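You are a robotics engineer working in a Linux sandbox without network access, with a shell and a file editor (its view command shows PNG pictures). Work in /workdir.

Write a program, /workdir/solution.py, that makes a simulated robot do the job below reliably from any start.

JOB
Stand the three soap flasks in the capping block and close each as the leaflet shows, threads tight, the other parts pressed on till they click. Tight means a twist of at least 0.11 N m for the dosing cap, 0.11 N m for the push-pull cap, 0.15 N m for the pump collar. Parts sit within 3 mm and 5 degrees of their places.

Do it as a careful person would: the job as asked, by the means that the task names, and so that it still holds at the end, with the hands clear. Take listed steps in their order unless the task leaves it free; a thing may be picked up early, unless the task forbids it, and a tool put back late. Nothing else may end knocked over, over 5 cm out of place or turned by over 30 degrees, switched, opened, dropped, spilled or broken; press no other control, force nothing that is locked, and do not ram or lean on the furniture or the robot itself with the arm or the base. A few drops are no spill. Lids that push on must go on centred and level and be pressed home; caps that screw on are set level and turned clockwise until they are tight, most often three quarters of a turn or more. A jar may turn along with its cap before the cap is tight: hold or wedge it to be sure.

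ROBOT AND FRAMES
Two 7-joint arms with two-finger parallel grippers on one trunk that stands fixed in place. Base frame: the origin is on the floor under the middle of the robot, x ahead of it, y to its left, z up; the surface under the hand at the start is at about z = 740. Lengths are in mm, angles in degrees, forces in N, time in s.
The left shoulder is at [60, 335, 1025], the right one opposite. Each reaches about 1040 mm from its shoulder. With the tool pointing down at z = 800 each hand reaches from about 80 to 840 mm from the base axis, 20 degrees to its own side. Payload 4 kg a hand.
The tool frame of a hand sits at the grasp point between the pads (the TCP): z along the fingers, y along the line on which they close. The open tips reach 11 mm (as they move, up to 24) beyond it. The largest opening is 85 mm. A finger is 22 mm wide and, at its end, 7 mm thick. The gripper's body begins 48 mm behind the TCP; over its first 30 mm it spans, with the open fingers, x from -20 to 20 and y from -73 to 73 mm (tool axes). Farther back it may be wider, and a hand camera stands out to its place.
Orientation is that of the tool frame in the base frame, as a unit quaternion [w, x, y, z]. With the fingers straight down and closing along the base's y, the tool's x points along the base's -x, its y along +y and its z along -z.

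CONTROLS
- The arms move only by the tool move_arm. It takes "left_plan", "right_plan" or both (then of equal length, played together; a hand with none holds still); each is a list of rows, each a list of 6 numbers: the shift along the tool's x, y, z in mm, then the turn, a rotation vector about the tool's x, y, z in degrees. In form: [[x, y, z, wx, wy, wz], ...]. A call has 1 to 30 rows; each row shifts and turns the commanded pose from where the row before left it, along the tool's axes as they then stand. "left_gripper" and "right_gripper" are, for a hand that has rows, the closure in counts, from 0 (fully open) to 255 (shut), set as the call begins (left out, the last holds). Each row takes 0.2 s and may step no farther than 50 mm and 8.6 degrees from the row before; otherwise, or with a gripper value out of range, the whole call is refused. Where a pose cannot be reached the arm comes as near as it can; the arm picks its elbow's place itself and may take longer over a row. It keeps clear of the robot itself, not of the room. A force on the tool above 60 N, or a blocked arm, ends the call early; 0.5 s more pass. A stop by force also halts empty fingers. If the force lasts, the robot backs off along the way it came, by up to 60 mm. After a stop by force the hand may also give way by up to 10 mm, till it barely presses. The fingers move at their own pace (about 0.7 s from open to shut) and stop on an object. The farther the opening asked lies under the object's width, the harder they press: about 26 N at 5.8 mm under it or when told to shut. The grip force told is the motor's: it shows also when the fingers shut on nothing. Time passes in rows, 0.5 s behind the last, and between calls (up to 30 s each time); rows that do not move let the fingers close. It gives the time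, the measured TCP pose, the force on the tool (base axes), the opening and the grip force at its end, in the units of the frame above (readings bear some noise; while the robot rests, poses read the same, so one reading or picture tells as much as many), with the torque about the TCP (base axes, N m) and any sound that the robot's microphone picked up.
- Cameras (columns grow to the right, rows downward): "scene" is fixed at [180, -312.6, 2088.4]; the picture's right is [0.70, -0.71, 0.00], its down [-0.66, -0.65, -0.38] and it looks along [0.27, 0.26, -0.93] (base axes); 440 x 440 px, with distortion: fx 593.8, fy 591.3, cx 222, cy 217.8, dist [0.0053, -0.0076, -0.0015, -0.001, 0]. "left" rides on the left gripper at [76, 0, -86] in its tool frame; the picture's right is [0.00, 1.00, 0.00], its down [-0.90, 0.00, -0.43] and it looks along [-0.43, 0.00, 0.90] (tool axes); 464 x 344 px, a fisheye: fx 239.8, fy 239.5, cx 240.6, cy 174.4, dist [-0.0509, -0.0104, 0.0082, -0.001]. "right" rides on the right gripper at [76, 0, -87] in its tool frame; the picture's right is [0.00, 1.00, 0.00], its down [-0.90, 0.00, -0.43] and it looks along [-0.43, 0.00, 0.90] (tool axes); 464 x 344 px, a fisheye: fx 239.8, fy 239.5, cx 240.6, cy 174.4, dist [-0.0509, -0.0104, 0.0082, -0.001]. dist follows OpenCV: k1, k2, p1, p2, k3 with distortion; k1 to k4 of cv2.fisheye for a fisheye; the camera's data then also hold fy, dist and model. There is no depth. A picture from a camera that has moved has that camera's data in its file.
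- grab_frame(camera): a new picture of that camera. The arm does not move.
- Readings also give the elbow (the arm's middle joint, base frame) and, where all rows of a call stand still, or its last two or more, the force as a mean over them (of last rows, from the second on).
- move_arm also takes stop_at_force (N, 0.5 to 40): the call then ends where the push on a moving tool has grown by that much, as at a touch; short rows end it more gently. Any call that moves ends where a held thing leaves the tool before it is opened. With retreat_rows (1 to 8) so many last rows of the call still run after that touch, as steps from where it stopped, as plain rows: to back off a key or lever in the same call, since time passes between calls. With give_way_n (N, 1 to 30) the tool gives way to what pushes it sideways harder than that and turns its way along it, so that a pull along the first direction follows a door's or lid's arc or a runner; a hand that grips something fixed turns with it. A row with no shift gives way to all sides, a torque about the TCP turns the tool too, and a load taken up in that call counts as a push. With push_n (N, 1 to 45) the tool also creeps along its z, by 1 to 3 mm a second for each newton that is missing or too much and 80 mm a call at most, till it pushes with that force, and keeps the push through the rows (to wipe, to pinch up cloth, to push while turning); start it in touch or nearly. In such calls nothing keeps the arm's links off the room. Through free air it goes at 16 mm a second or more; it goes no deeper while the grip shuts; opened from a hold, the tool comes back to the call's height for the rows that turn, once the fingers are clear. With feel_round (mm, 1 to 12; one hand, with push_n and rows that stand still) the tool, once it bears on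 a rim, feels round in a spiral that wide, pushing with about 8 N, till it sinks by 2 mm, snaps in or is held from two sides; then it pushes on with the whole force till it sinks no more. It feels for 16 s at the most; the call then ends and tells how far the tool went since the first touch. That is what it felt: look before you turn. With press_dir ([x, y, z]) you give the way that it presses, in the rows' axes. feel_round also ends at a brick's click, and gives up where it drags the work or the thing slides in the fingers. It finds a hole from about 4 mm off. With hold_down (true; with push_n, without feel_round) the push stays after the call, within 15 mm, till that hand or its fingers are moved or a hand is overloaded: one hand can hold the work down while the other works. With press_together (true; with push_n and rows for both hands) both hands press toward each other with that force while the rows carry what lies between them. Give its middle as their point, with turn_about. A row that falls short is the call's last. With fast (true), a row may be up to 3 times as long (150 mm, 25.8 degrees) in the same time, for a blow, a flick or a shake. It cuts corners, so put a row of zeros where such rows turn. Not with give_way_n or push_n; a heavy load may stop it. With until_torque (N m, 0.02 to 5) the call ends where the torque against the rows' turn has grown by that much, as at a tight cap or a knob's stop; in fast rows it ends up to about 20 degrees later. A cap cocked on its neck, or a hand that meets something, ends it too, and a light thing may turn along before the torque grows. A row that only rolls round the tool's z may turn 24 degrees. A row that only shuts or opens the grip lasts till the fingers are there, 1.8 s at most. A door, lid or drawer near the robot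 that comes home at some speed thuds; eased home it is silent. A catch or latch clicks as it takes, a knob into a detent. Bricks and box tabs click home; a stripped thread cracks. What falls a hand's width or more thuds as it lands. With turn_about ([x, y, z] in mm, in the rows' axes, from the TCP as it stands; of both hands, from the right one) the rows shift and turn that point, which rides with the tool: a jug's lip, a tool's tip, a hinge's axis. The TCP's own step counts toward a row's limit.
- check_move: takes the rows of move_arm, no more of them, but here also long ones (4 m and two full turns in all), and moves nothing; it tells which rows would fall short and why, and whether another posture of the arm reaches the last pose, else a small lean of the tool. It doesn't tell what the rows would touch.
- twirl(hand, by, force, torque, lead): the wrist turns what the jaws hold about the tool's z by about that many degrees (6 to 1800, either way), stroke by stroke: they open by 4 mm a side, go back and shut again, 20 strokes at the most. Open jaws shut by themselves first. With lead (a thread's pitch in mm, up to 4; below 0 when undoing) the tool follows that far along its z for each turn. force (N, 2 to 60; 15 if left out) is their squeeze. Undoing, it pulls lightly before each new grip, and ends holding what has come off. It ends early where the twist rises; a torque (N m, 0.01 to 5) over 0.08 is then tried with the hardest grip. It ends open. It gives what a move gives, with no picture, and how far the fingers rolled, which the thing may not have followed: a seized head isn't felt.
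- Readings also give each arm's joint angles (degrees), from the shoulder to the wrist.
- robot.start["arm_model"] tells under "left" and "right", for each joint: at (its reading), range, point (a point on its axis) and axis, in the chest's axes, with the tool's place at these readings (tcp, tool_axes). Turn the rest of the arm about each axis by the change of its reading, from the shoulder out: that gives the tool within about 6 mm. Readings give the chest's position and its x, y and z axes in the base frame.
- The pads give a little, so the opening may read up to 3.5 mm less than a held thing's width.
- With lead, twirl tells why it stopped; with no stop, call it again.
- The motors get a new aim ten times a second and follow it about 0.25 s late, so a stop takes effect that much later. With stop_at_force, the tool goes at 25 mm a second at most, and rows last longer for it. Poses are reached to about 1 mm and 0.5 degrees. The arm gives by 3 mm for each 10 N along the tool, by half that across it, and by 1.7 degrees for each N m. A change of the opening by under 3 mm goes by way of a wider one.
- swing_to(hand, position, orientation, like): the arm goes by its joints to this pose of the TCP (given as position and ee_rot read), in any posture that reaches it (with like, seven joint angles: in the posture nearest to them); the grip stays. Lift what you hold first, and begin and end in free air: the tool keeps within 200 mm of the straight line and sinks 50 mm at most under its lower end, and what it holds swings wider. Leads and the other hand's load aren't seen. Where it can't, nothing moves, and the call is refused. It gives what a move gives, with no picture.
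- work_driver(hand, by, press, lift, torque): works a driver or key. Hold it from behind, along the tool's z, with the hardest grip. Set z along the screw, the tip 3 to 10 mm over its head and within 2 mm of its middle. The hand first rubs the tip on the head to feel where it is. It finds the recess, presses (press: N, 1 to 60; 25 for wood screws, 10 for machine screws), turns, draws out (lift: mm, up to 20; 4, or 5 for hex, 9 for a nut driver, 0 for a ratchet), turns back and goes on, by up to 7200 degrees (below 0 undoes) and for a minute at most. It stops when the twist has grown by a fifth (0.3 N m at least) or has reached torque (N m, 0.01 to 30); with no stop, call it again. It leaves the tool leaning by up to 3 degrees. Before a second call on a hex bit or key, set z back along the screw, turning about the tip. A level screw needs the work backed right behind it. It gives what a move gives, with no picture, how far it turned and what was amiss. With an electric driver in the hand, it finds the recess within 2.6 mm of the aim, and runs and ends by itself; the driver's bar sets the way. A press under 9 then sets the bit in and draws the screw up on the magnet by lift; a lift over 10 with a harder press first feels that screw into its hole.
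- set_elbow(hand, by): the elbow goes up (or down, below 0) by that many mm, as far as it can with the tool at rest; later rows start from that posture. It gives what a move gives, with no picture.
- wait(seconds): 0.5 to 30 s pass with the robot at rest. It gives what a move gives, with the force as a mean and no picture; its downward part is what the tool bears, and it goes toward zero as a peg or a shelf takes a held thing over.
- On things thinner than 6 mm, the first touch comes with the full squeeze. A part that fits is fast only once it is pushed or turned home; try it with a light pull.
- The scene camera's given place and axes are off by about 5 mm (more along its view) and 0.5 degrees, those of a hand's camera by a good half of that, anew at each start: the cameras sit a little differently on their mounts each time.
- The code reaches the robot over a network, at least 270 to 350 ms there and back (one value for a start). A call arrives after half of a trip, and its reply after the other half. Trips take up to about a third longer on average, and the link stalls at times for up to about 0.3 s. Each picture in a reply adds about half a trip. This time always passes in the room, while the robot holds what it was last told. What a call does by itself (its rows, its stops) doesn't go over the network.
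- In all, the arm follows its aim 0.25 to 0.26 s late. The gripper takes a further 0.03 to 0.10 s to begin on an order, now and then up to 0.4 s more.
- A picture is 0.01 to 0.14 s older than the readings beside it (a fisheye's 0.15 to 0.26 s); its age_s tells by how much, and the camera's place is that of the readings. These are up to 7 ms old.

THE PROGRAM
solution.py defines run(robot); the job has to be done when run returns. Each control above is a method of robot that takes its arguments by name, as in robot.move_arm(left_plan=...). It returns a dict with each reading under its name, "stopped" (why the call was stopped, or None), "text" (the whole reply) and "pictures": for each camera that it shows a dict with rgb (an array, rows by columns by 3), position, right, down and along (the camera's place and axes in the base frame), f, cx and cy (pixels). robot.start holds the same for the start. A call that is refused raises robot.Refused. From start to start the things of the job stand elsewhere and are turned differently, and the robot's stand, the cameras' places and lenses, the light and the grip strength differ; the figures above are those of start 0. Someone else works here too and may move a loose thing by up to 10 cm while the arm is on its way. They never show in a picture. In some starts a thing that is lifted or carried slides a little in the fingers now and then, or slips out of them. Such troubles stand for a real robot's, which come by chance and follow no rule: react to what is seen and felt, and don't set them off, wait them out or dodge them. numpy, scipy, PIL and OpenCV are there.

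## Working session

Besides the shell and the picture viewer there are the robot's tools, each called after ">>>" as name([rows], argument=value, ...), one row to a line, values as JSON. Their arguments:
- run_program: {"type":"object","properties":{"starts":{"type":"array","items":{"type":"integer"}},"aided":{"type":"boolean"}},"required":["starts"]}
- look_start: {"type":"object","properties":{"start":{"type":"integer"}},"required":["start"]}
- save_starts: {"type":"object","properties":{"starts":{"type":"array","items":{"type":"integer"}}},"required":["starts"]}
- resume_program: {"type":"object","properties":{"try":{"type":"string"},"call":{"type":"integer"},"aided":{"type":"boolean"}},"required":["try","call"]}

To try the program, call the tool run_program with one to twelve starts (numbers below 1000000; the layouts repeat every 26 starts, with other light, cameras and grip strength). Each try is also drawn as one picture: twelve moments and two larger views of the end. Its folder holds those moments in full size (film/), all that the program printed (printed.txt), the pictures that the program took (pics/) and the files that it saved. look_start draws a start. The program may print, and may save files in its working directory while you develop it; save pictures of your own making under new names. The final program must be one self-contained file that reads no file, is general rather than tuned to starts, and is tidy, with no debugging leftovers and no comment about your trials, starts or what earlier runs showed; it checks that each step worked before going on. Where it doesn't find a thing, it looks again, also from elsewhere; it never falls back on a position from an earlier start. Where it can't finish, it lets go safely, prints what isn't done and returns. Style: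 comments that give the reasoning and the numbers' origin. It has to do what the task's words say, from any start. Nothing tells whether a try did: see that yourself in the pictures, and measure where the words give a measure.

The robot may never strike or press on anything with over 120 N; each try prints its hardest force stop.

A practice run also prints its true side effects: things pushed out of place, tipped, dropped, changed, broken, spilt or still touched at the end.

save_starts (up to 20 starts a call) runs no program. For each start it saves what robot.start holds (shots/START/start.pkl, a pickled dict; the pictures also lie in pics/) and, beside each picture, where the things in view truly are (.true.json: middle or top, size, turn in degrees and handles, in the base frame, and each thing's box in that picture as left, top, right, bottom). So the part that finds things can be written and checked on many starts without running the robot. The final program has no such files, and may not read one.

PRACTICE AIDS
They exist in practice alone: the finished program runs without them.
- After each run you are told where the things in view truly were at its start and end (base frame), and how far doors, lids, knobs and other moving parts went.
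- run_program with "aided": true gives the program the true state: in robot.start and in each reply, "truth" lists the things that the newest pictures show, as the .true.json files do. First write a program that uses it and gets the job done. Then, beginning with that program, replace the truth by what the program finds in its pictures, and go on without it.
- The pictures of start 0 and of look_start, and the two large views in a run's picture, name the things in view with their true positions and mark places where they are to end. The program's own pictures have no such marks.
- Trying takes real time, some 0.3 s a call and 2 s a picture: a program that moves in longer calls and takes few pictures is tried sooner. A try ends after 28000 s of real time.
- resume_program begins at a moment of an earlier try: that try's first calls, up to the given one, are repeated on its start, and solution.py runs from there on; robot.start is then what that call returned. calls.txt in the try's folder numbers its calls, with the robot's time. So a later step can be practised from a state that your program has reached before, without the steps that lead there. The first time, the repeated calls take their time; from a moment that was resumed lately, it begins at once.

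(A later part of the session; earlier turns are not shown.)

View /workdir/dev/scene0.png

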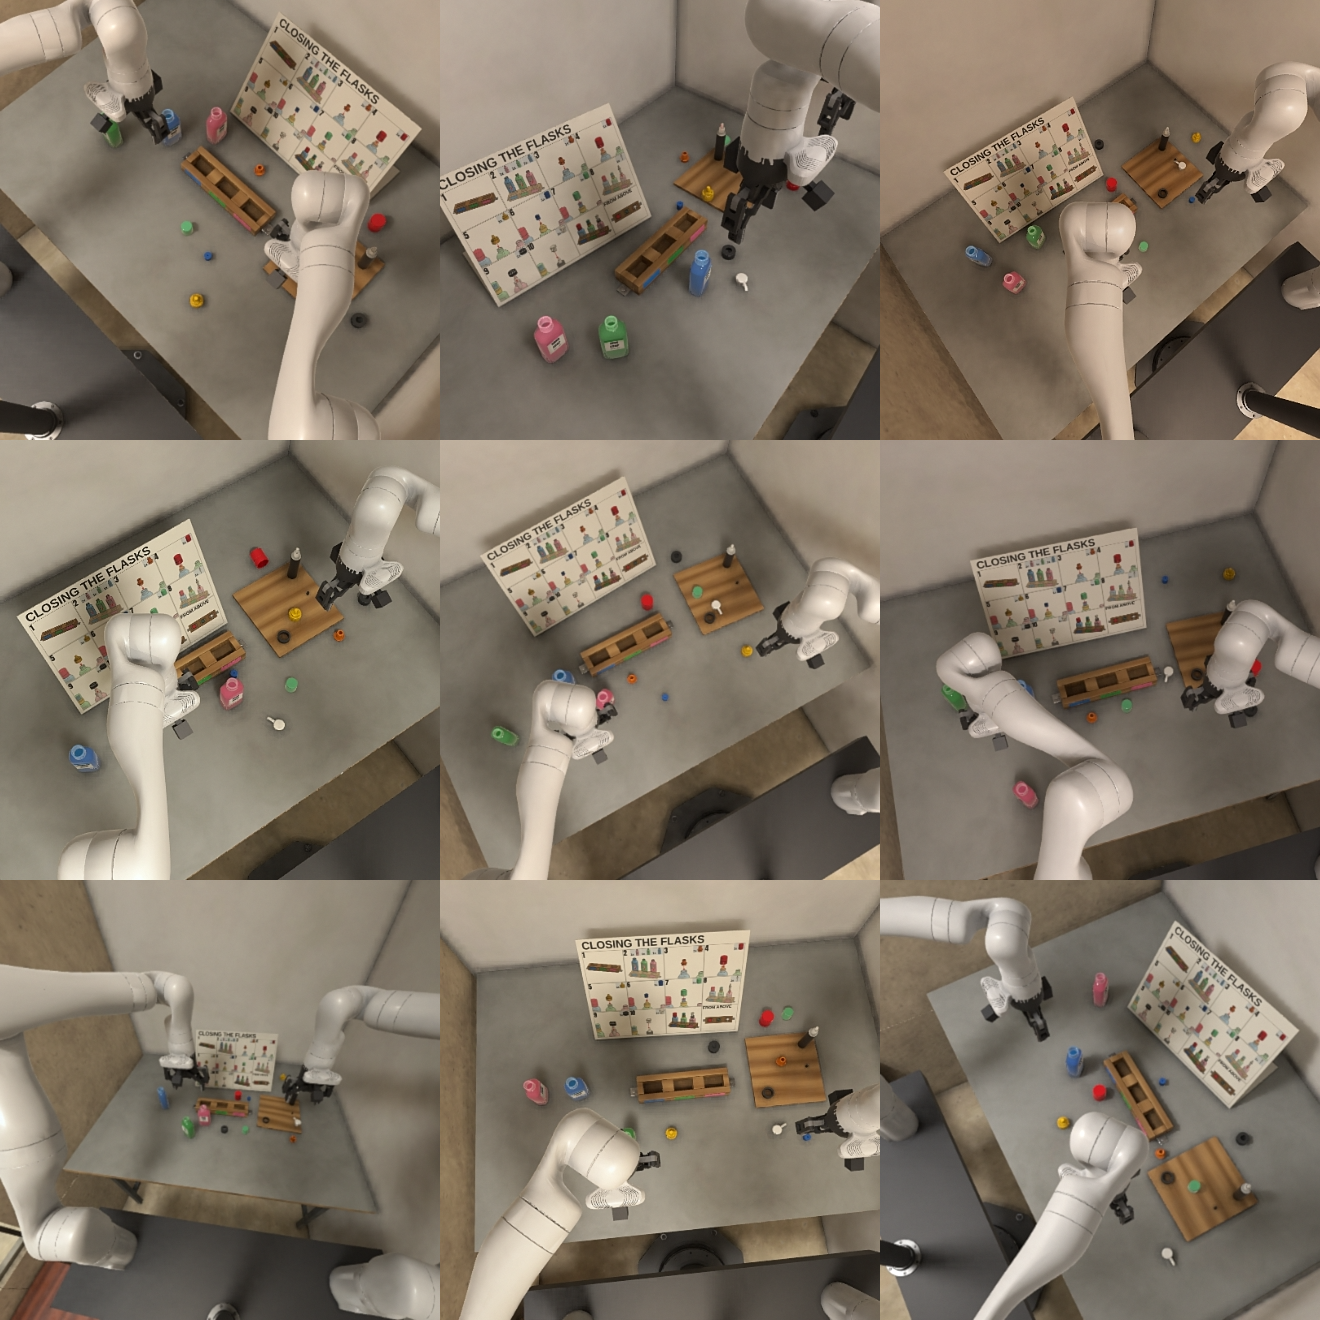

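View /workdir/dev/scene1.png

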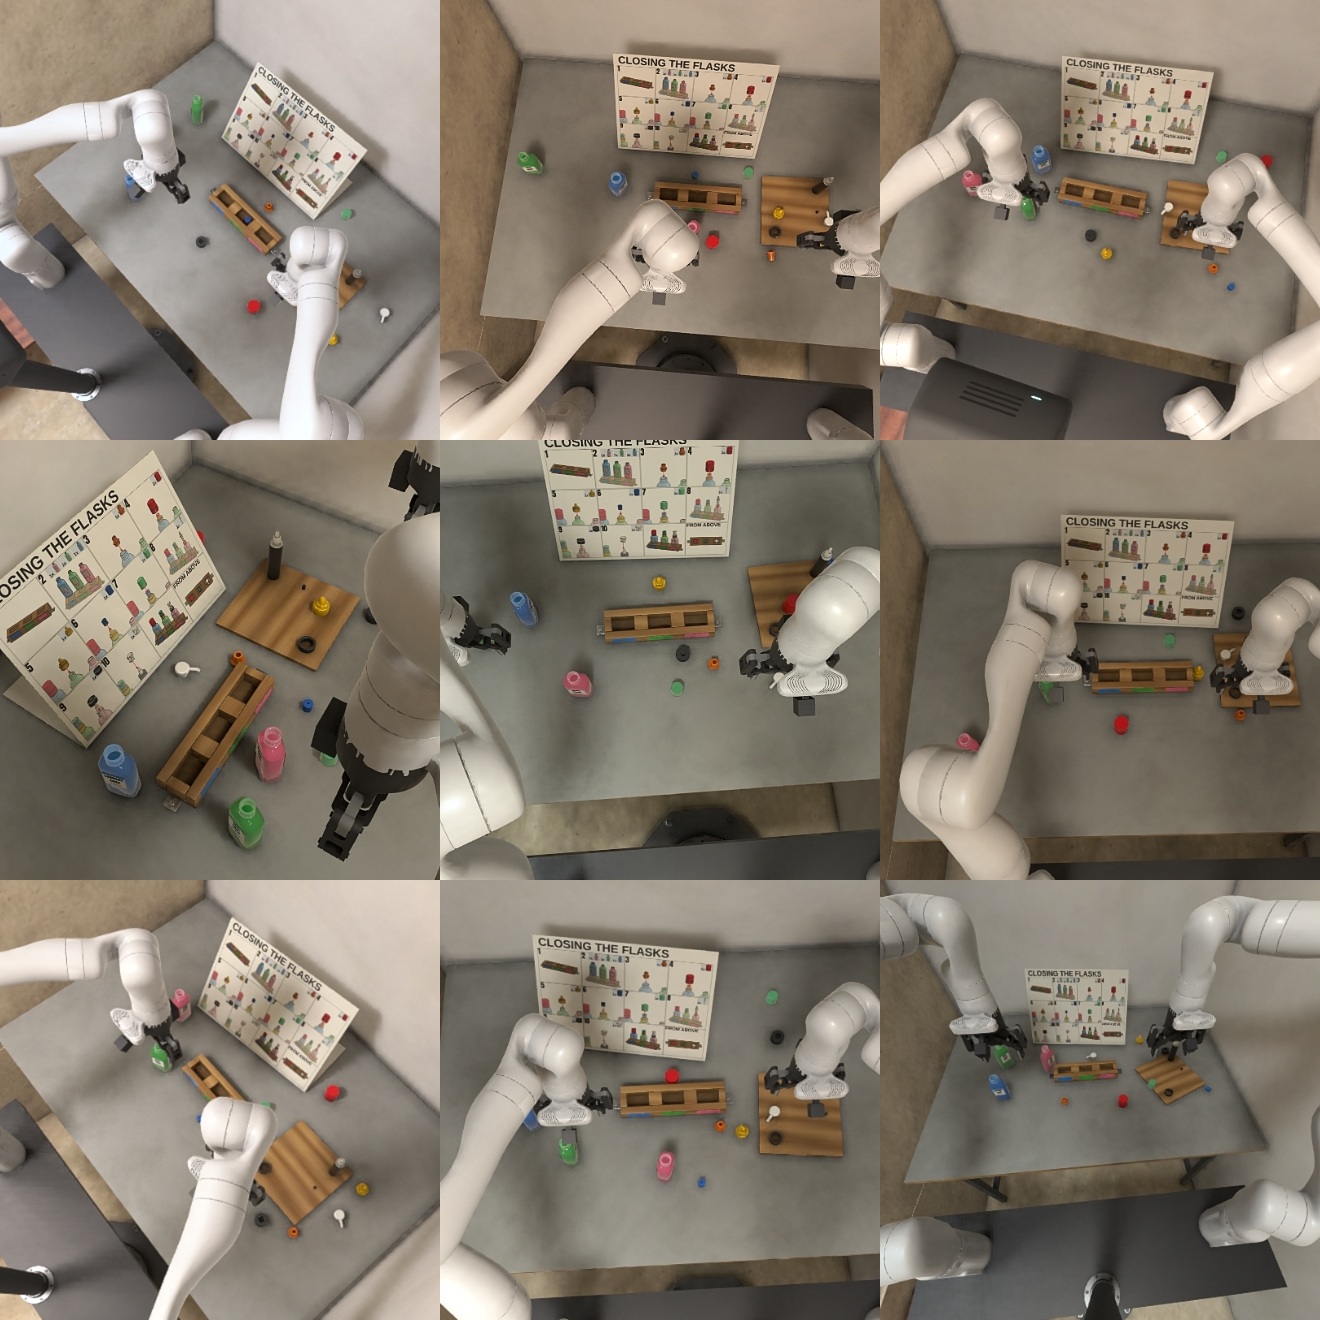

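View /workdir/dev/scene2.png

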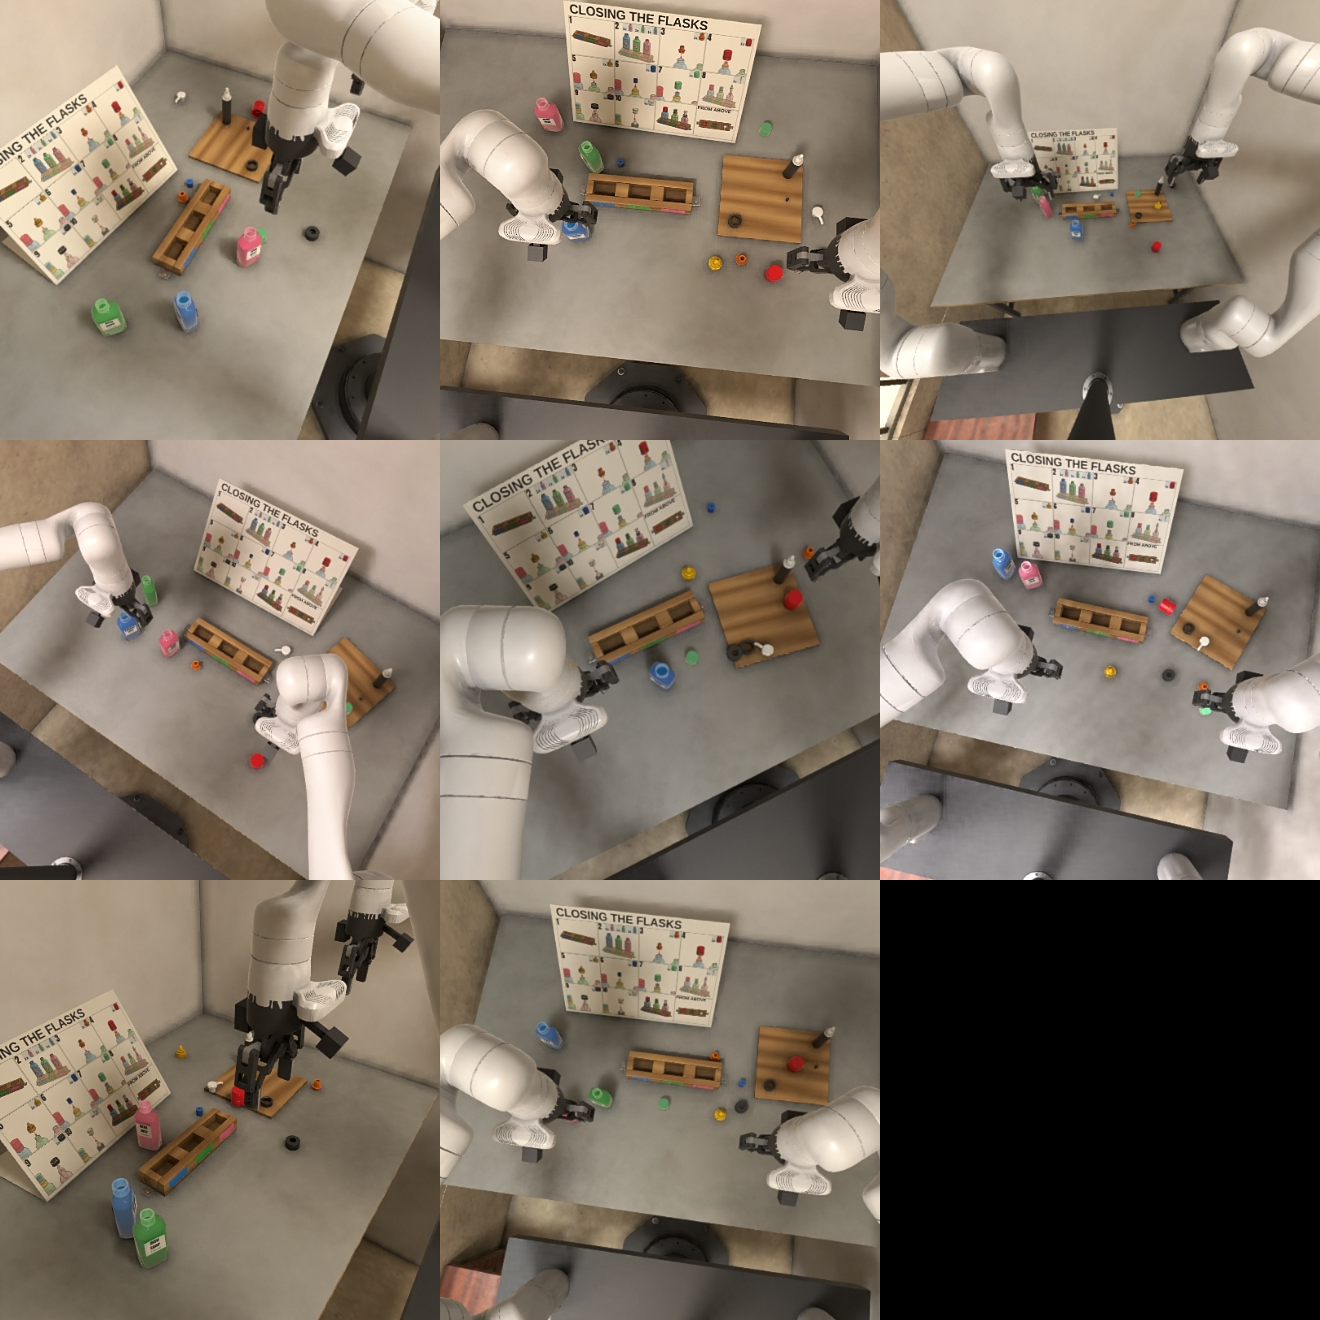

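```bash
cd /workdir; grep -ho '"name": "closure leaflet"[^}]*' shots/*/pics/*.true.json | head; grep -ho '"name": "[^"]*"' shots/*/pics/*.true.json | sort | uniq -c
grep -h -o '{"name[^}]*"tilt": [1-9][^}]*}' shots/*/pics/*scene.true.json
cat > dev/base.py <<'E'
import numpy as np, cv2, pickle, time
from scipy.spatial.transform import Rotation as Rot
def qR(q): return Rot.from_quat([q[1],q[2],q[3],q[0]]).as_matrix()
def Rq(R):
    x,y,z,w=Rot.from_matrix(R).as_quat(); return [float(w),float(x),float(y),float(z)]
DOWN=np.diag([-1.,1,-1])
def rz(a): return Rot.from_euler('z',a,degrees=True).as_matrix()
def ry(a): return Rot.from_euler('y',a,degrees=True).as_matrix()
def rx(a): return Rot.from_euler('x',a,degrees=True).as_matrix()
class B:
    def __init__(s,robot):
        s.r=robot; s.last=robot.start; s.n=0; s.log=[]
    def pose(s,h): return np.array(s.last[h+'_position']),qR(s.last[h+'_ee_rot'])
    def rows(s,h,p1,R1,step=40,ang=8,p0=None,R0=None):
        if p0 is None: p0,R0=s.pose(h)
        p1=np.array(p1,float)
        w=Rot.from_matrix(R0.T@R1).as_rotvec(degrees=True)
        n=int(max(1,np.ceil(np.linalg.norm(p1-p0)/step),np.ceil(np.linalg.norm(w)/ang)))
        out=[];R=R0
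        for i in range(n):
            out.append([float(v) for v in (*(R.T@(p1-p0)/n),*(w/n))])
            R=R@Rot.from_rotvec(w/n,degrees=True).as_matrix()
        return out
    def move(s,h,rows,grip=None,**kw):
        for i in range(0,len(rows),30):
            a={h+'_plan':rows[i:i+30]}
            if grip is not None: a[h+'_gripper']=int(grip)
            s.last=s.r.move_arm(**a,**kw)
            if s.last['stopped']: print('STOP',s.last['stopped']); break
        return s.last
    def go(s,h,p,R=None,grip=None,step=40,**kw):
        if R is None: R=s.pose(h)[1]
        r=s.move(h,s.rows(h,p,R,step),grip,**kw)
        q,Q=s.pose(h)
        print('go',h,np.round(p,1),'err',np.round(q-p,1),round(Rot.from_matrix(Q.T@R).magnitude()*57.3,2),'F',r[h+'_contact_force'],'w',r[h+'_gripper_width'],'t',r['t'],list(r.get('pictures',{})))
        return r
    def snap(s,cam,name):
        r=s.r.grab_frame(camera=cam)
        p=r['pictures'][cam]
        s.log.append((name,cam,p,{k:v for k,v in r.items() if k not in('pictures',)}))
        cv2.imwrite(f'my_{name}.png',p['rgb'][...,::-1])
        return p
    def done(s): pickle.dump(s.log,open('log.pkl','wb'))
E
cat dev/base.py > solution.py; cat >> solution.py <<'E'
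def run(robot):
    b=B(robot)
    T={t['name']:t for t in robot.start['truth']} if isinstance(robot.start['truth'],list) else robot.start['truth']
    print(robot.start['truth'])
    b.go('right',[450,-350,1050],DOWN)
    print(b.last['text'])
    # leaflet
    def campose(c,pitch,yaw=0):
        R=rz(yaw)@ry(-pitch)@DOWN
        return np.array(c)-R@np.array([76,0,-86]),R
    for i,(c) in enumerate([(600,70,1050),(680,190,1030),(680,70,1030),(680,-50,1030),(640,-50,950),(640,70,950),(640,190,950)]):
        p,R=campose(c,35)
        b.go('left',p,R)
        b.snap('left',f'leaf{i}')
    print(b.last['text'])
    b.done()
E
```

```text
"name": "closure leaflet", "centre": [867.0, 180.0, 873.0], "size": [420.0, 193.0, 265.0], "yaw": -82.0, "tilt": 0, "foot_top_z": [740.0, 1005.0], "box": [127, 227, 371, 360]
"name": "closure leaflet", "centre": [867.0, 180.0, 873.0], "size": [420.0, 193.0, 265.0], "yaw": -82.0, "tilt": 0, "foot_top_z": [740.0, 1005.0], "box": [276, 222, 444, 365]
"name": "closure leaflet", "centre": [867.0, 180.0, 873.0], "size": [420.0, 193.0, 265.0], "yaw": -82.0, "tilt": 0, "foot_top_z": [740.0, 1005.0], "box": [197, 37, 359, 212]
"name": "closure leaflet", "centre": [845.0, 202.0, 873.0], "size": [420.0, 193.0, 265.0], "yaw": -99.0, "tilt": 0, "foot_top_z": [740.0, 1005.0], "box": [60, 217, 306, 378]
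"name": "closure leaflet", "centre": [845.0, 202.0, 873.0], "size": [420.0, 193.0, 265.0], "yaw": -99.0, "tilt": 0, "foot_top_z": [740.0, 1005.0], "box": [276, 200, 479, 383]
"name": "closure leaflet", "centre": [845.0, 202.0, 873.0], "size": [420.0, 193.0, 265.0], "yaw": -99.0, "tilt": 0, "foot_top_z": [740.0, 1005.0], "box": [92, 54, 279, 181]
"name": "closure leaflet", "centre": [816.0, 69.0, 873.0], "size": [420.0, 193.0, 265.0], "yaw": -88.0, "tilt": 0, "foot_top_z": [740.0, 1005.0], "box": [60, 207, 333, 371]
"name": "closure leaflet", "centre": [816.0, 69.0, 873.0], "size": [420.0, 193.0, 265.0], "yaw": -88.0, "tilt": 0, "foot_top_z": [740.0, 1005.0], "box": [293, 195, 494, 384]
"name": "closure leaflet", "centre": [816.0, 69.0, 873.0], "size": [420.0, 193.0, 265.0], "yaw": -88.0, "tilt": 0, "foot_top_z": [740.0, 1005.0], "box": [16, 78, 228, 275]
     78 "name": "closure board"
      9 "name": "closure leaflet"
     78 "name": "dish soap flask"
     78 "name": "dosing cap"
     78 "name": "dust cover"
     78 "name": "hand soap flask"
     78 "name": "laundry soap flask"
     78 "name": "pouring insert"
     78 "name": "pump body"
     78 "name": "pump collar"
     78 "name": "pump head"
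     78 "name": "push-pull cap"
     72 "name": "push-pull nozzle"
{"name": "dust cover", "centre": [780.0, -329.0, 754.0], "size": [28.0, 28.0, 29.0], "yaw": 174.0, "tilt": 90, "foot_top_z": [737.0, 770.0], "box": [285, 135, 290, 146]}
{"name": "pouring insert", "centre": [507.0, -175.0, 751.0], "size": [27.0, 26.0, 27.0], "yaw": 143.0, "tilt": 108, "foot_top_z": [731.0, 771.0], "box": [326, 250, 336, 261]}
{"name": "push-pull cap", "centre": [622.0, -45.0, 761.0], "size": [31.0, 31.0, 36.0], "yaw": 142.0, "tilt": 14, "foot_top_z": [739.0, 783.0], "box": [312, 226, 324, 240]}
{"name": "push-pull nozzle", "centre": [529.0, -475.0, 748.0], "size": [18.0, 18.0, 18.0], "yaw": -66.0, "tilt": 89, "foot_top_z": [736.0, 760.0], "box": [325, 206, 332, 212]}
{"name": "pump collar", "centre": [748.0, -356.0, 754.0], "size": [33.0, 32.0, 18.0], "yaw": -69.0, "tilt": 22, "foot_top_z": [740.0, 769.0], "box": [281, 167, 289, 175]}
{"name": "dosing cap", "centre": [688.0, -391.0, 757.0], "size": [36.0, 36.0, 40.0], "yaw": 13.0, "tilt": 90, "foot_top_z": [737.0, 778.0], "box": [251, 100, 265, 119]}
{"name": "dosing cap", "centre": [744.0, -175.0, 757.0], "size": [36.0, 36.0, 40.0], "yaw": 158.0, "tilt": 90, "foot_top_z": [737.0, 778.0], "box": [278, 158, 296, 176]}
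{"name": "dosing cap", "centre": [836.0, -314.0, 757.0], "size": [36.0, 36.0, 40.0], "yaw": 83.0, "tilt": 90, "foot_top_z": [737.0, 778.0], "box": [250, 108, 268, 129]}
```

>>> run_program(starts=[3], aided=true)

```text
start 3: the program ran to its end; ended at 17 s after 15 calls; force stops 0; side effects: none; picture: runs/004_start3/film.png
truly, at the start (base frame, mm): laundry soap flask middle [598.0, 317.0, 800.0], turned 62.0 degrees; dish soap flask middle [606.0, 217.0, 800.0], turned -32.0 degrees; hand soap flask middle [550.0, -37.0, 800.0], turned -91.0 degrees; pump body middle [751.0, -359.0, 811.0], turned -90.0 degrees; pouring insert middle [545.0, -354.0, 753.0], turned -146.0 degrees; dosing cap middle [836.0, -314.0, 757.0], turned 83.0 degrees; push-pull cap middle [649.0, -293.0, 768.0], turned -105.0 degrees; push-pull nozzle middle [601.0, -79.0, 749.0], turned -126.0 degrees; dust cover middle [502.0, -177.0, 754.0], turned 75.0 degrees; pump collar middle [593.0, -475.0, 749.0], turned -101.0 degrees; pump head middle [445.0, -90.0, 752.0], turned 110.0 degrees; closure board middle [683.0, -297.0, 789.0], turned -90.0 degrees; closure leaflet middle [816.0, 69.0, 873.0], turned -88.0 degrees
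truly, at the end (base frame, mm): laundry soap flask middle [598.0, 317.0, 800.0], turned 62.0 degrees; dish soap flask middle [606.0, 217.0, 800.0], turned -32.0 degrees; hand soap flask middle [550.0, -37.0, 800.0], turned -91.0 degrees; pump body middle [751.0, -359.0, 811.0], turned -90.0 degrees; pouring insert middle [545.0, -354.0, 753.0], turned -146.0 degrees; dosing cap middle [836.0, -314.0, 757.0], turned 83.0 degrees; push-pull cap middle [649.0, -293.0, 768.0], turned -105.0 degrees; push-pull nozzle middle [601.0, -79.0, 749.0], turned -126.0 degrees; dust cover middle [502.0, -177.0, 754.0], turned 75.0 degrees; pump collar middle [593.0, -475.0, 749.0], turned -101.0 degrees; pump head middle [445.0, -90.0, 752.0], turned 110.0 degrees; closure leaflet middle [816.0, 69.0, 873.0], turned -88.0 degrees; closure board middle [683.0, -297.0, 789.0], turned -90.0 degrees
], 'yaw': -90.0, 'tilt': 0, 'foot_top_z': [740.0, 838.0]}, {'name': 'closure leaflet', 'centre': [816.0, 69.0, 873.0], 'size': [420.0, 193.0, 265.0], 'yaw': -88.0, 'tilt': 0, 'foot_top_z': [740.0, 1005.0]}]
go right [ 450 -350 1050] err [-0.9  1.8 -2.6] 0.23 F [-0.2, -0.8, -0.2] w 85.1 t 1.5 []
t: 1.5
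left_position: [525.5, 138.4, 1024.0]
left_ee_rot: [0.0, 0.0, 1.0, 0.0]
left_contact_force: [0.5, -0.2, 0.0]
left_wrist_torque: [0.03, 0.03, 0.02]
left_gripper_width: 85.2
left_gripper_force: 0.1
left_joint angles: [6.1, 30.5, -27.9, 73.3, 14.0, 79.6, 146.8]
left_elbow: [268.5, 312.6, 1388.3]
right_position: [449.1, -348.2, 1047.4]
right_ee_rot: [0.002, 0.0, 1.0, 0.0]
right_contact_force: [-0.2, -0.8, -0.2]
right_wrist_torque: [0.05, 0.01, 0.02]
right_gripper_width: 85.1
right_gripper_force: 0.0
right_joint angles: [-51.3, 26.2, -72.2, 91.7, 25.3, 80.5, 156.6]
right_elbow: [165.1, -477.8, 1406.0]
right joints allow a turn about the tool's z of: [360.0, -50.0]
chest position: [0.1, -0.0, 1024.8]
chest axes: [[1.0, -0.0001, 0.0], [0.0001, 1.0, 0.0], [0.0, 0.0, 1.0]]
go left [ 711.6   70.  1023.1] err [-0.3  0.3  2.6] 0.33 F [-0.5, 0.4, 0.1] w 85.2 t 3.3 []
go left [ 791.6  190.  1003.1] err [-0.6  1.7 -2.5] 0.2 F [1.2, 0.8, 0.0] w 85.2 t 5.5 []
go left [ 791.6   70.  1003.1] err [ 1.9 -0.2  1.2] 0.23 F [0.4, 0.6, 0.1] w 85.2 t 7.7 []
go left [ 791.6  -50.  1003.1] err [ 2.6 -1.2 -2.4] 0.12 F [0.4, 0.9, 0.4] w 85.2 t 9.6 []
go left [751.6 -50.  923.1] err [-3.9 -0.1  1.4] 0.23 F [0.0, -0.3, -0.2] w 85.2 t 11.6 []
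go left [751.6  70.  923.1] err [-2.9  1.6 -1. ] 0.45 F [-0.4, -0.7, -0.2] w 85.2 t 13.8 []
go left [751.6 190.  923.1] err [ 3.1 -4.4 -0.7] 0.58 F [-0.5, -0.5, -0.1] w 85.2 t 16.4 []
t: 16.4
left_position: [754.7, 185.6, 922.4]
left_ee_rot: [0.297, -0.001, 0.955, 0.003]
left_contact_force: [-0.5, -0.5, -0.1]
left_wrist_torque: [0.0, 0.0, 0.02]
left_gripper_width: 85.2
left_gripper_force: 0.0
left_joint angles: [6.9, 41.7, -15.3, 81.3, 41.1, 29.9, 133.4]
left_elbow: [335.6, 300.3, 1339.3]
right_position: [449.4, -348.2, 1047.2]
right_ee_rot: [0.001, 0.0, 1.0, 0.0]
right_contact_force: [-0.2, 0.9, -0.5]
right_wrist_torque: [0.01, 0.04, -0.03]
right_gripper_width: 85.1
right_gripper_force: 0.0
right_joint angles: [-51.1, 26.4, -72.1, 91.5, 25.4, 80.7, 156.6]
right_elbow: [166.6, -476.2, 1405.2]
left joints allow a turn about the tool's z of: [50.0, -360.0]
chest position: [0.1, -0.0, 1024.8]
chest axes: [[1.0, 0.0, 0.0], [0.0, 1.0, 0.0], [0.0, 0.0, 1.0]]
```

```bash
cd /workdir; ls -R runs/004_start3 | head -60; cat runs/004_start3/calls.txt | cut -c1-250; cd runs/004_start3; python3 -c "
import cv2,numpy as np,glob
fs=sorted(glob.glob('**/my_leaf*.png',recursive=True)); print(fs)
ims=[cv2.imread(f)[::-1,::-1] for f in fs]
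ims=[cv2.resize(i,None,fx=1.6,fy=1.6,interpolation=cv2.INTER_CUBIC) for i in ims]
cv2.imwrite('/workdir/dev/a.png',np.vstack([np.hstack(ims[0:2]),np.hstack(ims[2:4])]))
cv2.imwrite('/workdir/dev/b.png',np.vstack([np.hstack(ims[4:6]),np.hstack([ims[6],ims[6]*0])]))
"
```

```text
runs/004_start3:
calls.txt
film
film.png
log.pkl
my_leaf0.png
my_leaf1.png
my_leaf2.png
my_leaf3.png
my_leaf4.png
my_leaf5.png
my_leaf6.png
pics
printed.txt
solution.py

runs/004_start3/film:
00_0s.png
01_0s.png
02_6s.png
03_6s.png
04_6s.png
05_6s.png
06_12s.png
07_12s.png
08_12s.png
09_12s.png
10_17s.png
11_17s.png

runs/004_start3/pics:
000_left.json
000_left.png
000_right.json
000_right.png
000_scene.json
000_scene.png
003_left.json
003_left.png
006_left.json
006_left.png
008_left.json
008_left.png
010_left.json
010_left.png
013_left.json
013_left.png
015_left.json
015_left.png
017_left.json
017_left.png
1 1.5 s move_arm
2 3.3 s move_arm
3 3.6 s grab_frame
4 5.5 s move_arm
5 5.9 s grab_frame
6 7.7 s move_arm
7 8.0 s grab_frame
8 9.6 s move_arm
9 9.9 s grab_frame
10 11.6 s move_arm
11 12.0 s grab_frame
12 13.8 s move_arm
13 14.1 s grab_frame
14 16.4 s move_arm
15 16.8 s grab_frame
['my_leaf0.png', 'my_leaf1.png', 'my_leaf2.png', 'my_leaf3.png', 'my_leaf4.png', 'my_leaf5.png', 'my_leaf6.png']
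```

View /workdir/dev/a.png

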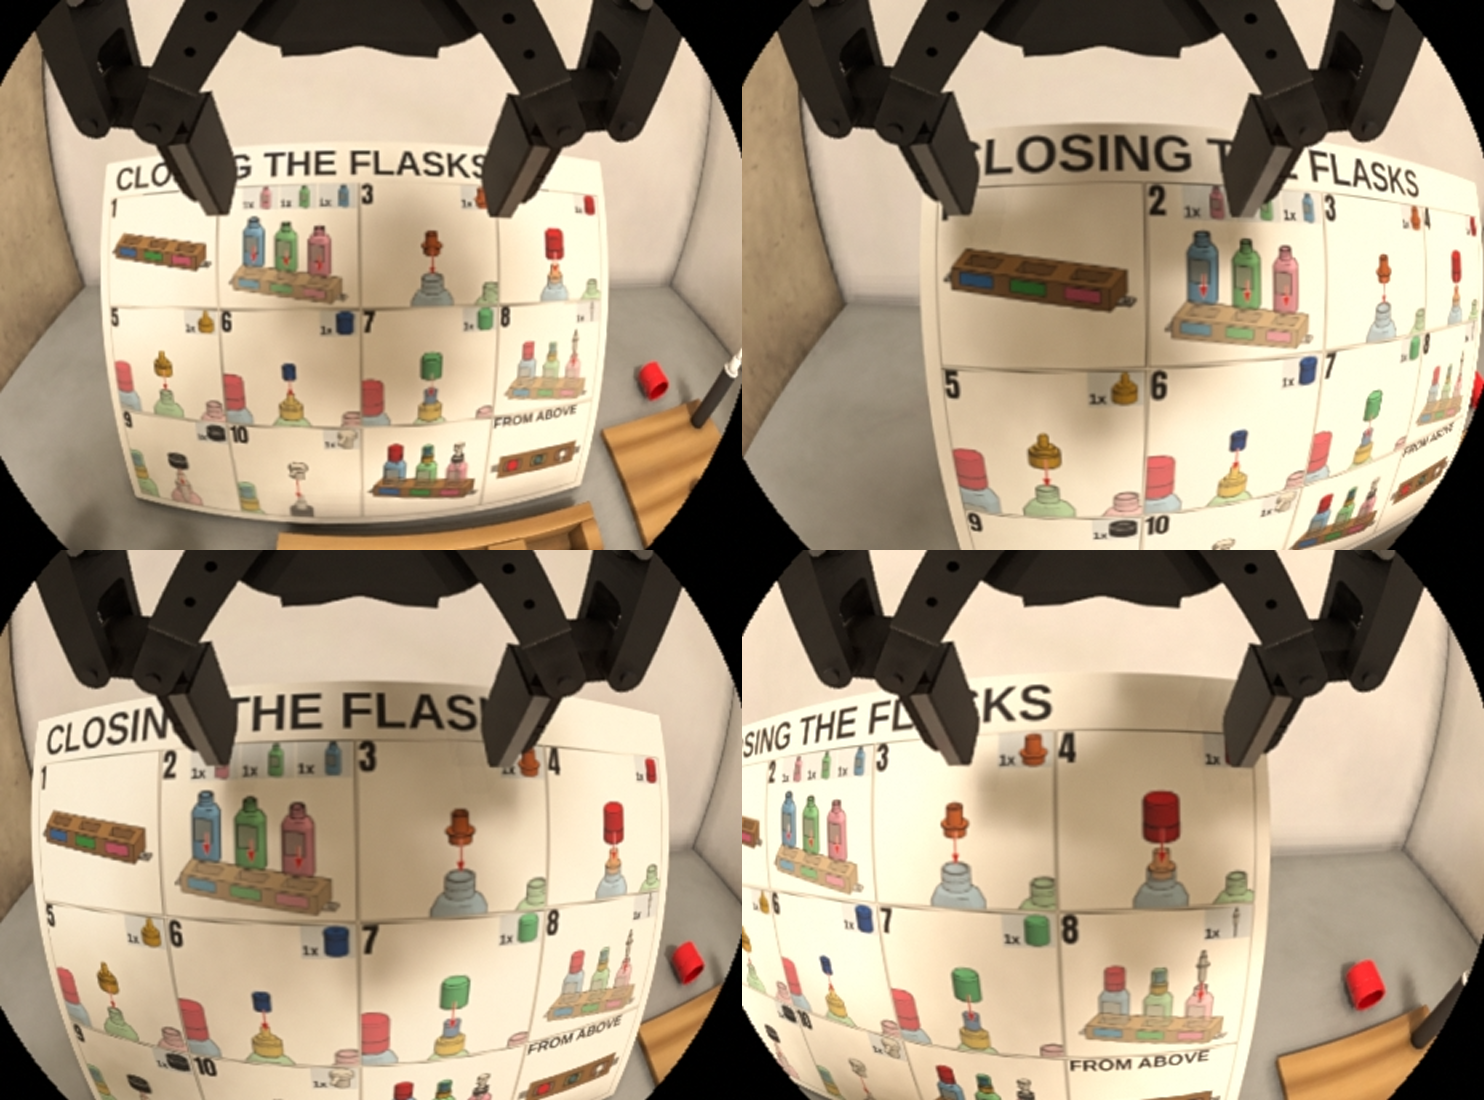

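View /workdir/dev/b.png

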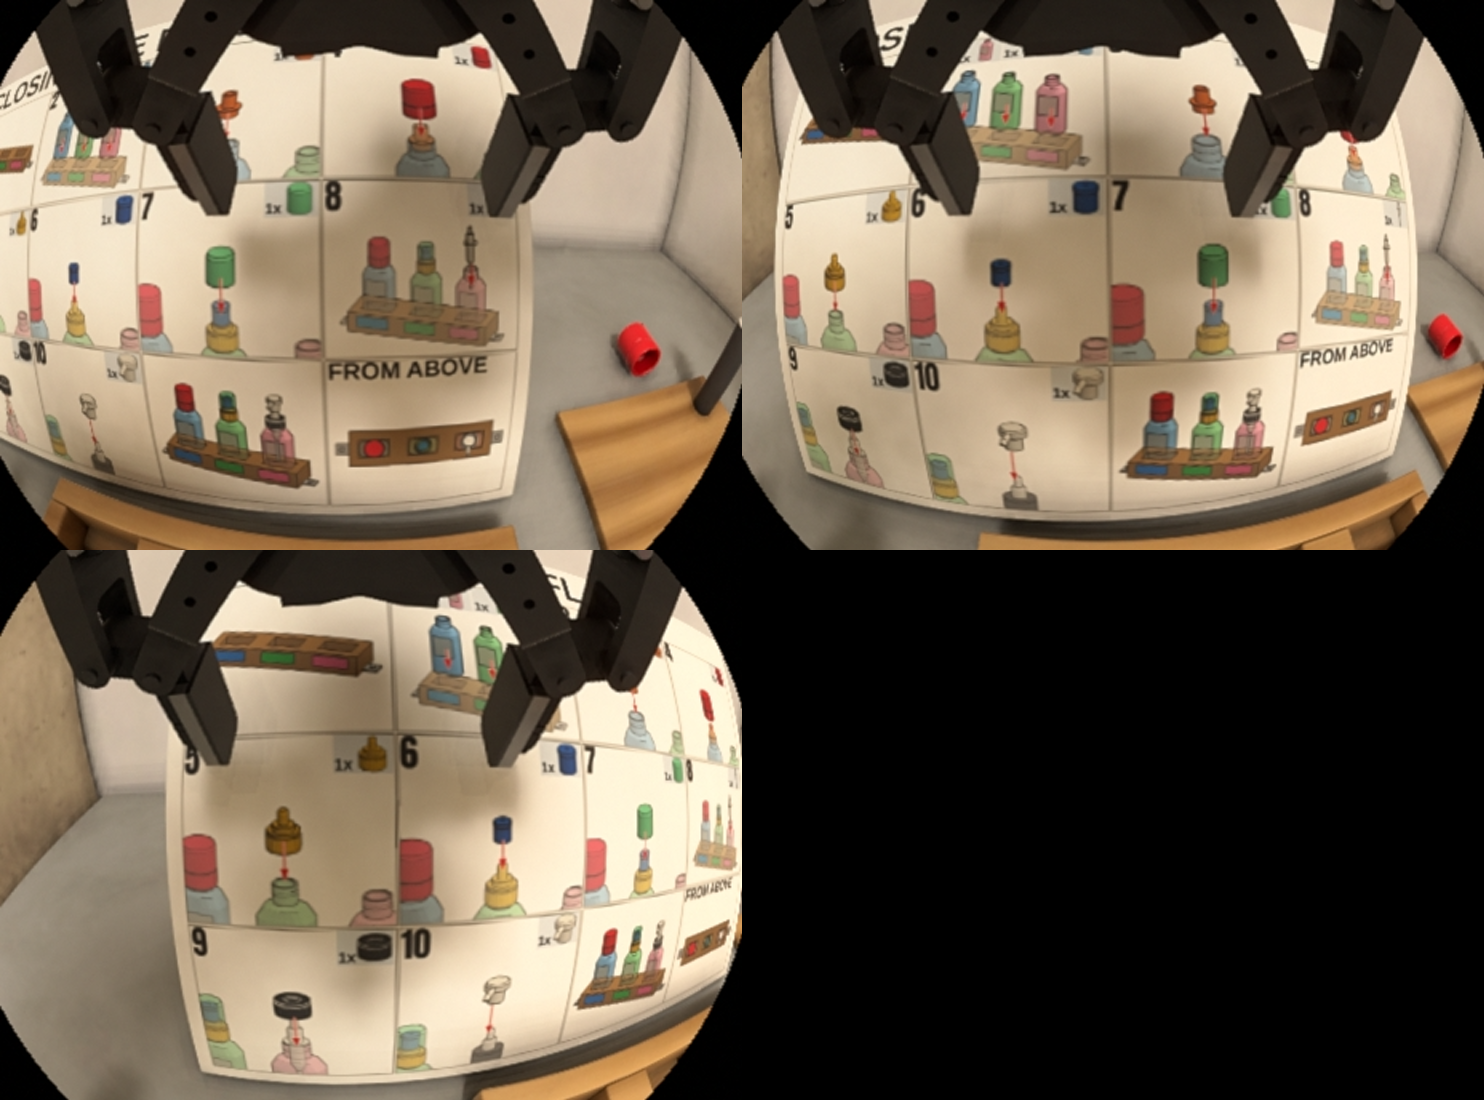

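```bash
cd /workdir; cat dev/base.py > solution.py; cat >> solution.py <<'E'
def run(robot):
    b=B(robot)
    T={t['name']:t for t in robot.start['truth']}
    def look(h,name,target,pitch,yaw,dist,off=8):
        # camera ray 'off' degrees nearer to the vertical than the optical axis passes through target
        R=rz(yaw)@ry(-pitch)@DOWN
        a=np.radians(25.5+off)
        ray=R@np.array([-np.sin(a),0,np.cos(a)])
        c=np.array(target)-dist*ray
        p=c-R@np.array([76,0,-86])
        q,_=b.pose(h)
        zs=max(p[2],900)
        if np.linalg.norm(q[:2]-p[:2])>60:
            if q[2]<900: b.go(h,[q[0],q[1],900])
            b.go(h,[p[0],p[1],zs],R)
        b.go(h,p,R)
        b.snap(h,name)
    b.go('left',[450,400,1050],DOWN)
    for n in ['pouring insert','push-pull cap','dust cover','pump collar','pump head']:
        c=T[n]['centre']; k=n.replace(' ','_')
        look('right',k+'_a',c,0,0,135,-20)
        look('right',k+'_b',c,45,0,125,-20)
    c=np.array(T['pump body']['centre'])
    look('right','body_a',c+[0,0,45],45,0,150,-10)
    look('right','body_b',c+[0,0,45],0,0,150,-20)
    look('right','board',[683,-297,750],0,0,260,-15)
    b.go('right',[450,-350,1050],DOWN)
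    look('left','block_a',[650,60,780],0,0,260,-20)
    look('left','block_b',[650,130,780],0,0,170,-25)
    look('left','flask_a',[606,217,830],45,0,200,-10)
    look('left','flask_b',[606,217,855],0,0,130,-20)
    b.done()
E
```

```text
(no output)
```

>>> run_program(starts=[3], aided=true)

```text
start 3: the program ran to its end; ended at 86 s after 55 calls; force stops 0; side effects: none; picture: runs/005_start3/film.png
truly, at the start (base frame, mm): laundry soap flask middle [598.0, 317.0, 800.0], turned 62.0 degrees; dish soap flask middle [606.0, 217.0, 800.0], turned -32.0 degrees; hand soap flask middle [550.0, -37.0, 800.0], turned -91.0 degrees; pump body middle [751.0, -359.0, 811.0], turned -90.0 degrees; pouring insert middle [545.0, -354.0, 753.0], turned -146.0 degrees; dosing cap middle [836.0, -314.0, 757.0], turned 83.0 degrees; push-pull cap middle [649.0, -293.0, 768.0], turned -105.0 degrees; push-pull nozzle middle [601.0, -79.0, 749.0], turned -126.0 degrees; dust cover middle [502.0, -177.0, 754.0], turned 75.0 degrees; pump collar middle [593.0, -475.0, 749.0], turned -101.0 degrees; pump head middle [445.0, -90.0, 752.0], turned 110.0 degrees; closure board middle [683.0, -297.0, 789.0], turned -90.0 degrees; closure leaflet middle [816.0, 69.0, 873.0], turned -88.0 degrees
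truly, at the end (base frame, mm): laundry soap flask middle [598.0, 317.0, 800.0], turned 62.0 degrees; dish soap flask middle [606.0, 217.0, 800.0], turned -32.0 degrees; hand soap flask middle [550.0, -37.0, 800.0], turned -91.0 degrees; pump body middle [751.0, -359.0, 811.0], turned -90.0 degrees; pouring insert middle [545.0, -354.0, 753.0], turned -146.0 degrees; dosing cap middle [836.0, -314.0, 757.0], turned 83.0 degrees; push-pull cap middle [649.0, -293.0, 768.0], turned -105.0 degrees; push-pull nozzle middle [601.0, -79.0, 749.0], turned -126.0 degrees; dust cover middle [502.0, -177.0, 754.0], turned 75.0 degrees; pump collar middle [593.0, -475.0, 749.0], turned -101.0 degrees; pump head middle [445.0, -90.0, 752.0], turned 110.0 degrees; closure leaflet middle [816.0, 69.0, 873.0], turned -88.0 degrees; closure board middle [683.0, -297.0, 789.0], turned -90.0 degrees
measured one
go right [ 656.1 -475.   797.4] err [-53.9 135.9 109.5] 22.37 F [-0.3, -0.7, 0.3] w 85.1 t 33.8 []
STOP stopped in row 2 (right hand): the arm was blocked (upper arm on something outside); the commanded pose is now the measured one
go right [ 611.1 -475.   900. ] err [ -6.6 121.5   5.6] 20.28 F [-0.1, 0.0, 1.0] w 85.1 t 35.5 []
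STOP stopped in row 2 (right hand): the arm was blocked (upper arm on something outside); the commanded pose is now the measured one
go right [ 611.1 -475.   821.4] err [ -4.4 122.3  74.5] 18.64 F [-0.2, -0.1, 0.1] w 85.1 t 37.5 []
go right [ 606.7 -352.7  900. ] err [0.5 0.8 0.4] 0.0 F [0.7, 0.4, 0.1] w 85.1 t 39.0 []
go right [508.1 -90.  900. ] err [-2.1  1.6 -0.6] 0.53 F [-0.7, -0.1, 0.4] w 85.1 t 41.5 []
go right [508.1 -90.  800.4] err [ 2.9  0.4 -2.3] 0.51 F [0.0, 0.4, -0.2] w 85.1 t 42.9 []
go right [463.1 -90.  824.4] err [-0.7 -2.5  3.6] 0.66 F [-0.4, -0.3, -0.2] w 85.1 t 45.8 []
go right [462.4 -92.5 900. ] err [-3.3  1.2 -3.1] 0.11 F [-0.4, 0.6, -0.3] w 85.1 t 47.5 []
go right [ 735.  -359.   922.8] err [0.6 4.  6.9] 0.26 F [-0.3, -1.0, 0.0] w 85.1 t 50.5 []
go right [ 735.  -359.   922.8] err [-0.1 -0.9 -0.1] 0.4 F [-0.7, -0.4, -0.8] w 85.1 t 51.5 []
go right [ 812.6 -359.   919.3] err [-9.9 -4.2 -2.1] 6.66 F [-0.4, 0.0, -0.2] w 85.1 t 56.6 []
go right [ 812.6 -359.   919.3] err [-10.3  -3.2  -2.4] 6.66 F [-0.5, -0.8, 0.3] w 85.1 t 58.0 []
go right [ 711.6 -297.   919.6] err [-0.8 -1.   0.5] 0.16 F [0.4, -0.3, 0.7] w 85.1 t 61.1 []
go right [ 711.6 -297.   919.6] err [-0.4  1.8 -0.7] 0.11 F [-0.8, -0.4, -0.4] w 85.1 t 62.2 []
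go right [ 450 -350 1050] err [ 2.3 -4.   2.7] 0.43 F [0.6, 0.3, -0.3] w 85.1 t 65.2 []
go left [701.1  60.  952.8] err [ 0.6  0.6 -6.6] 0.0 F [0.1, 0.3, -0.1] w 85.2 t 68.8 []
go left [701.1  60.  952.8] err [-0.2  0.1  1.9] 0.0 F [0.0, -0.5, 0.9] w 85.2 t 69.9 []
go left [724.5 130.  900. ] err [-0.8 -2.9  4.1] 0.0 F [-0.6, -0.5, 1.1] w 85.2 t 72.0 []
go left [724.5 130.  864. ] err [ 2.4  2.6 -1.9] 0.11 F [0.2, -0.6, 0.1] w 85.2 t 73.2 []
go left [726.9 132.6 900. ] err [ 1.7 -1.9 -0.3] 0.0 F [0.2, -0.2, -1.9] w 85.2 t 74.7 []
go left [546.5 217.  921.4] err [-1.9  3.4  0.9] 0.18 F [0.2, -0.2, -0.4] w 85.2 t 79.0 []
go left [546.5 217.  921.4] err [-0.1 -1.1 -0.2] 0.18 F [-0.1, -0.2, -0.2] w 85.2 t 80.1 []
go left [669.5 217.  900. ] err [-2.  -0.3  2.8] 0.5 F [0.6, 0.7, -0.5] w 85.2 t 84.3 []
go left [669.5 217.  898.4] err [-1.1  0.7 -0.6] 0.58 F [0.9, -0.5, 0.3] w 85.2 t 85.3 []
```

```bash
cd /workdir; cat runs/005_start3/printed.txt | head -30; python3 -c "
import pickle
L=pickle.load(open('runs/005_start3/log.pkl','rb'))
for n,c,p,r in L: print(n,r[c+'_position'],r[c+'_joint angles'],r[c+'_elbow'])
print(L[0][3].keys())
"; cd runs/005_start3; python3 -c "
import cv2,numpy as np,pickle
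L=pickle.load(open('log.pkl','rb'))
ims=[p['rgb'][::-1,::-1,::-1] for n,c,p,r in L]
while len(ims)%3: ims.append(ims[0]*0)
cv2.imwrite('/workdir/dev/a.png',np.vstack([np.hstack(ims[i:i+3]) for i in range(0,9,3)]))
cv2.imwrite('/workdir/dev/b.png',np.vstack([np.hstack(ims[i:i+3]) for i in range(9,18,3)]))
"
```

```text
go left [ 450  400 1050] err [-0.7  0.9 -1.2] 0.2 F [0.5, 0.7, 0.3] w 85.2 t 2.3 []
go right [ 608.1 -354.   900. ] err [-0.2  1.   2.6] 0.16 F [0.6, 0.5, 0.3] w 85.1 t 3.9 []
go right [ 608.1 -354.   801.4] err [ 1.1  0.9 -1.2] 0.0 F [-1.1, 0.7, 1.1] w 85.1 t 5.3 []
STOP stopped in row 6 (right hand): the arm was blocked (upper arm on something outside); the commanded pose is now the measured one
go right [ 563.1 -354.   825.4] err [13.9  9.2  6.7] 8.77 F [0.2, 0.2, -0.2] w 85.1 t 9.2 []
go right [ 577.  -344.8  900. ] err [ 2.1 -0.9 -0.2] 0.16 F [-0.3, 0.6, -0.2] w 85.1 t 11.0 []
go right [ 712.1 -293.   900. ] err [-3.   1.4  0.2] 0.5 F [0.4, 0.3, -0.9] w 85.1 t 13.7 []
go right [ 712.1 -293.   816.4] err [-0.4  2.5 -1.1] 0.43 F [0.5, 0.6, 0.3] w 85.1 t 15.2 []
go right [ 667.1 -293.   840.4] err [ 2.3 -2.5  1.2] 0.33 F [-0.1, 0.2, 0.4] w 85.1 t 18.3 []
go right [ 669.4 -295.5  900. ] err [-0.3  0.1 -0.5] 0.0 F [-0.4, 0.2, 1.0] w 85.1 t 20.0 []
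go right [ 565.1 -177.   900. ] err [-1.7 -0.3 -0.9] 0.36 F [-0.8, 0.2, 0.3] w 85.1 t 22.4 []
go right [ 565.1 -177.   802.4] err [-0.8  0.5 -0.2] 0.26 F [-0.7, 0.2, -0.4] w 85.1 t 23.9 []
go right [ 520.1 -177.   826.4] err [ 0.6 -0.9  1.1] 0.4 F [0.3, -0.3, 0.4] w 85.1 t 26.8 []
go right [ 520.7 -177.9  900. ] err [-0.6 -0.1  0.4] 0.23 F [0.4, -1.3, 0.1] w 85.1 t 28.5 []
STOP stopped in row 6 (right hand): the arm was blocked (upper arm on something outside); the commanded pose is now the measured one
go right [ 656.1 -475.   900. ] err [-70.1 156.1  11. ] 24.55 F [-0.5, -0.6, 0.1] w 85.1 t 31.7 []
STOP stopped in row 3 (right hand): the arm was blocked (upper arm on something outside); the commanded pose is now the measured one
go right [ 656.1 -475.   797.4] err [-53.9 135.9 109.5] 22.37 F [-0.3, -0.7, 0.3] w 85.1 t 33.8 []
STOP stopped in row 2 (right hand): the arm was blocked (upper arm on something outside); the commanded pose is now the measured one
go right [ 611.1 -475.   900. ] err [ -6.6 121.5   5.6] 20.28 F [-0.1, 0.0, 1.0] w 85.1 t 35.5 []
STOP stopped in row 2 (right hand): the arm was blocked (upper arm on something outside); the commanded pose is now the measured one
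go right [ 611.1 -475.   821.4] err [ -4.4 122.3  74.5] 18.64 F [-0.2, -0.1, 0.1] w 85.1 t 37.5 []
go right [ 606.7 -352.7  900. ] err [0.5 0.8 0.4] 0.0 F [0.7, 0.4, 0.1] w 85.1 t 39.0 []
go right [508.1 -90.  900. ] err [-2.1  1.6 -0.6] 0.53 F [-0.7, -0.1, 0.4] w 85.1 t 41.5 []
go right [508.1 -90.  800.4] err [ 2.9  0.4 -2.3] 0.51 F [0.0, 0.4, -0.2] w 85.1 t 42.9 []
go right [463.1 -90.  824.4] err [-0.7 -2.5  3.6] 0.66 F [-0.4, -0.3, -0.2] w 85.1 t 45.8 []
go right [462.4 -92.5 900. ] err [-3.3  1.2 -3.1] 0.11 F [-0.4, 0.6, -0.3] w 85.1 t 47.5 []
go right [ 735.  -359.   922.8] err [0.6 4.  6.9] 0.26 F [-0.3, -1.0, 0.0] w 85.1 t 50.5 []
go right [ 735.  -359.   922.8] err [-0.1 -0.9 -0.1] 0.4 F [-0.7, -0.4, -0.8] w 85.1 t 51.5 []
go right [ 812.6 -359.   919.3] err [-9.9 -4.2 -2.1] 6.66 F [-0.4, 0.0, -0.2] w 85.1 t 56.6 []Traceback (most recent call last):
  File "<string>", line 4, in <module>
    for n,c,p,r in L: print(n,r[c+'_position'],r[c+'_joint angles'],r[c+'_elbow'])
                              ~^^^^^^^^^^^^^^^
KeyError: 'right_position'
```

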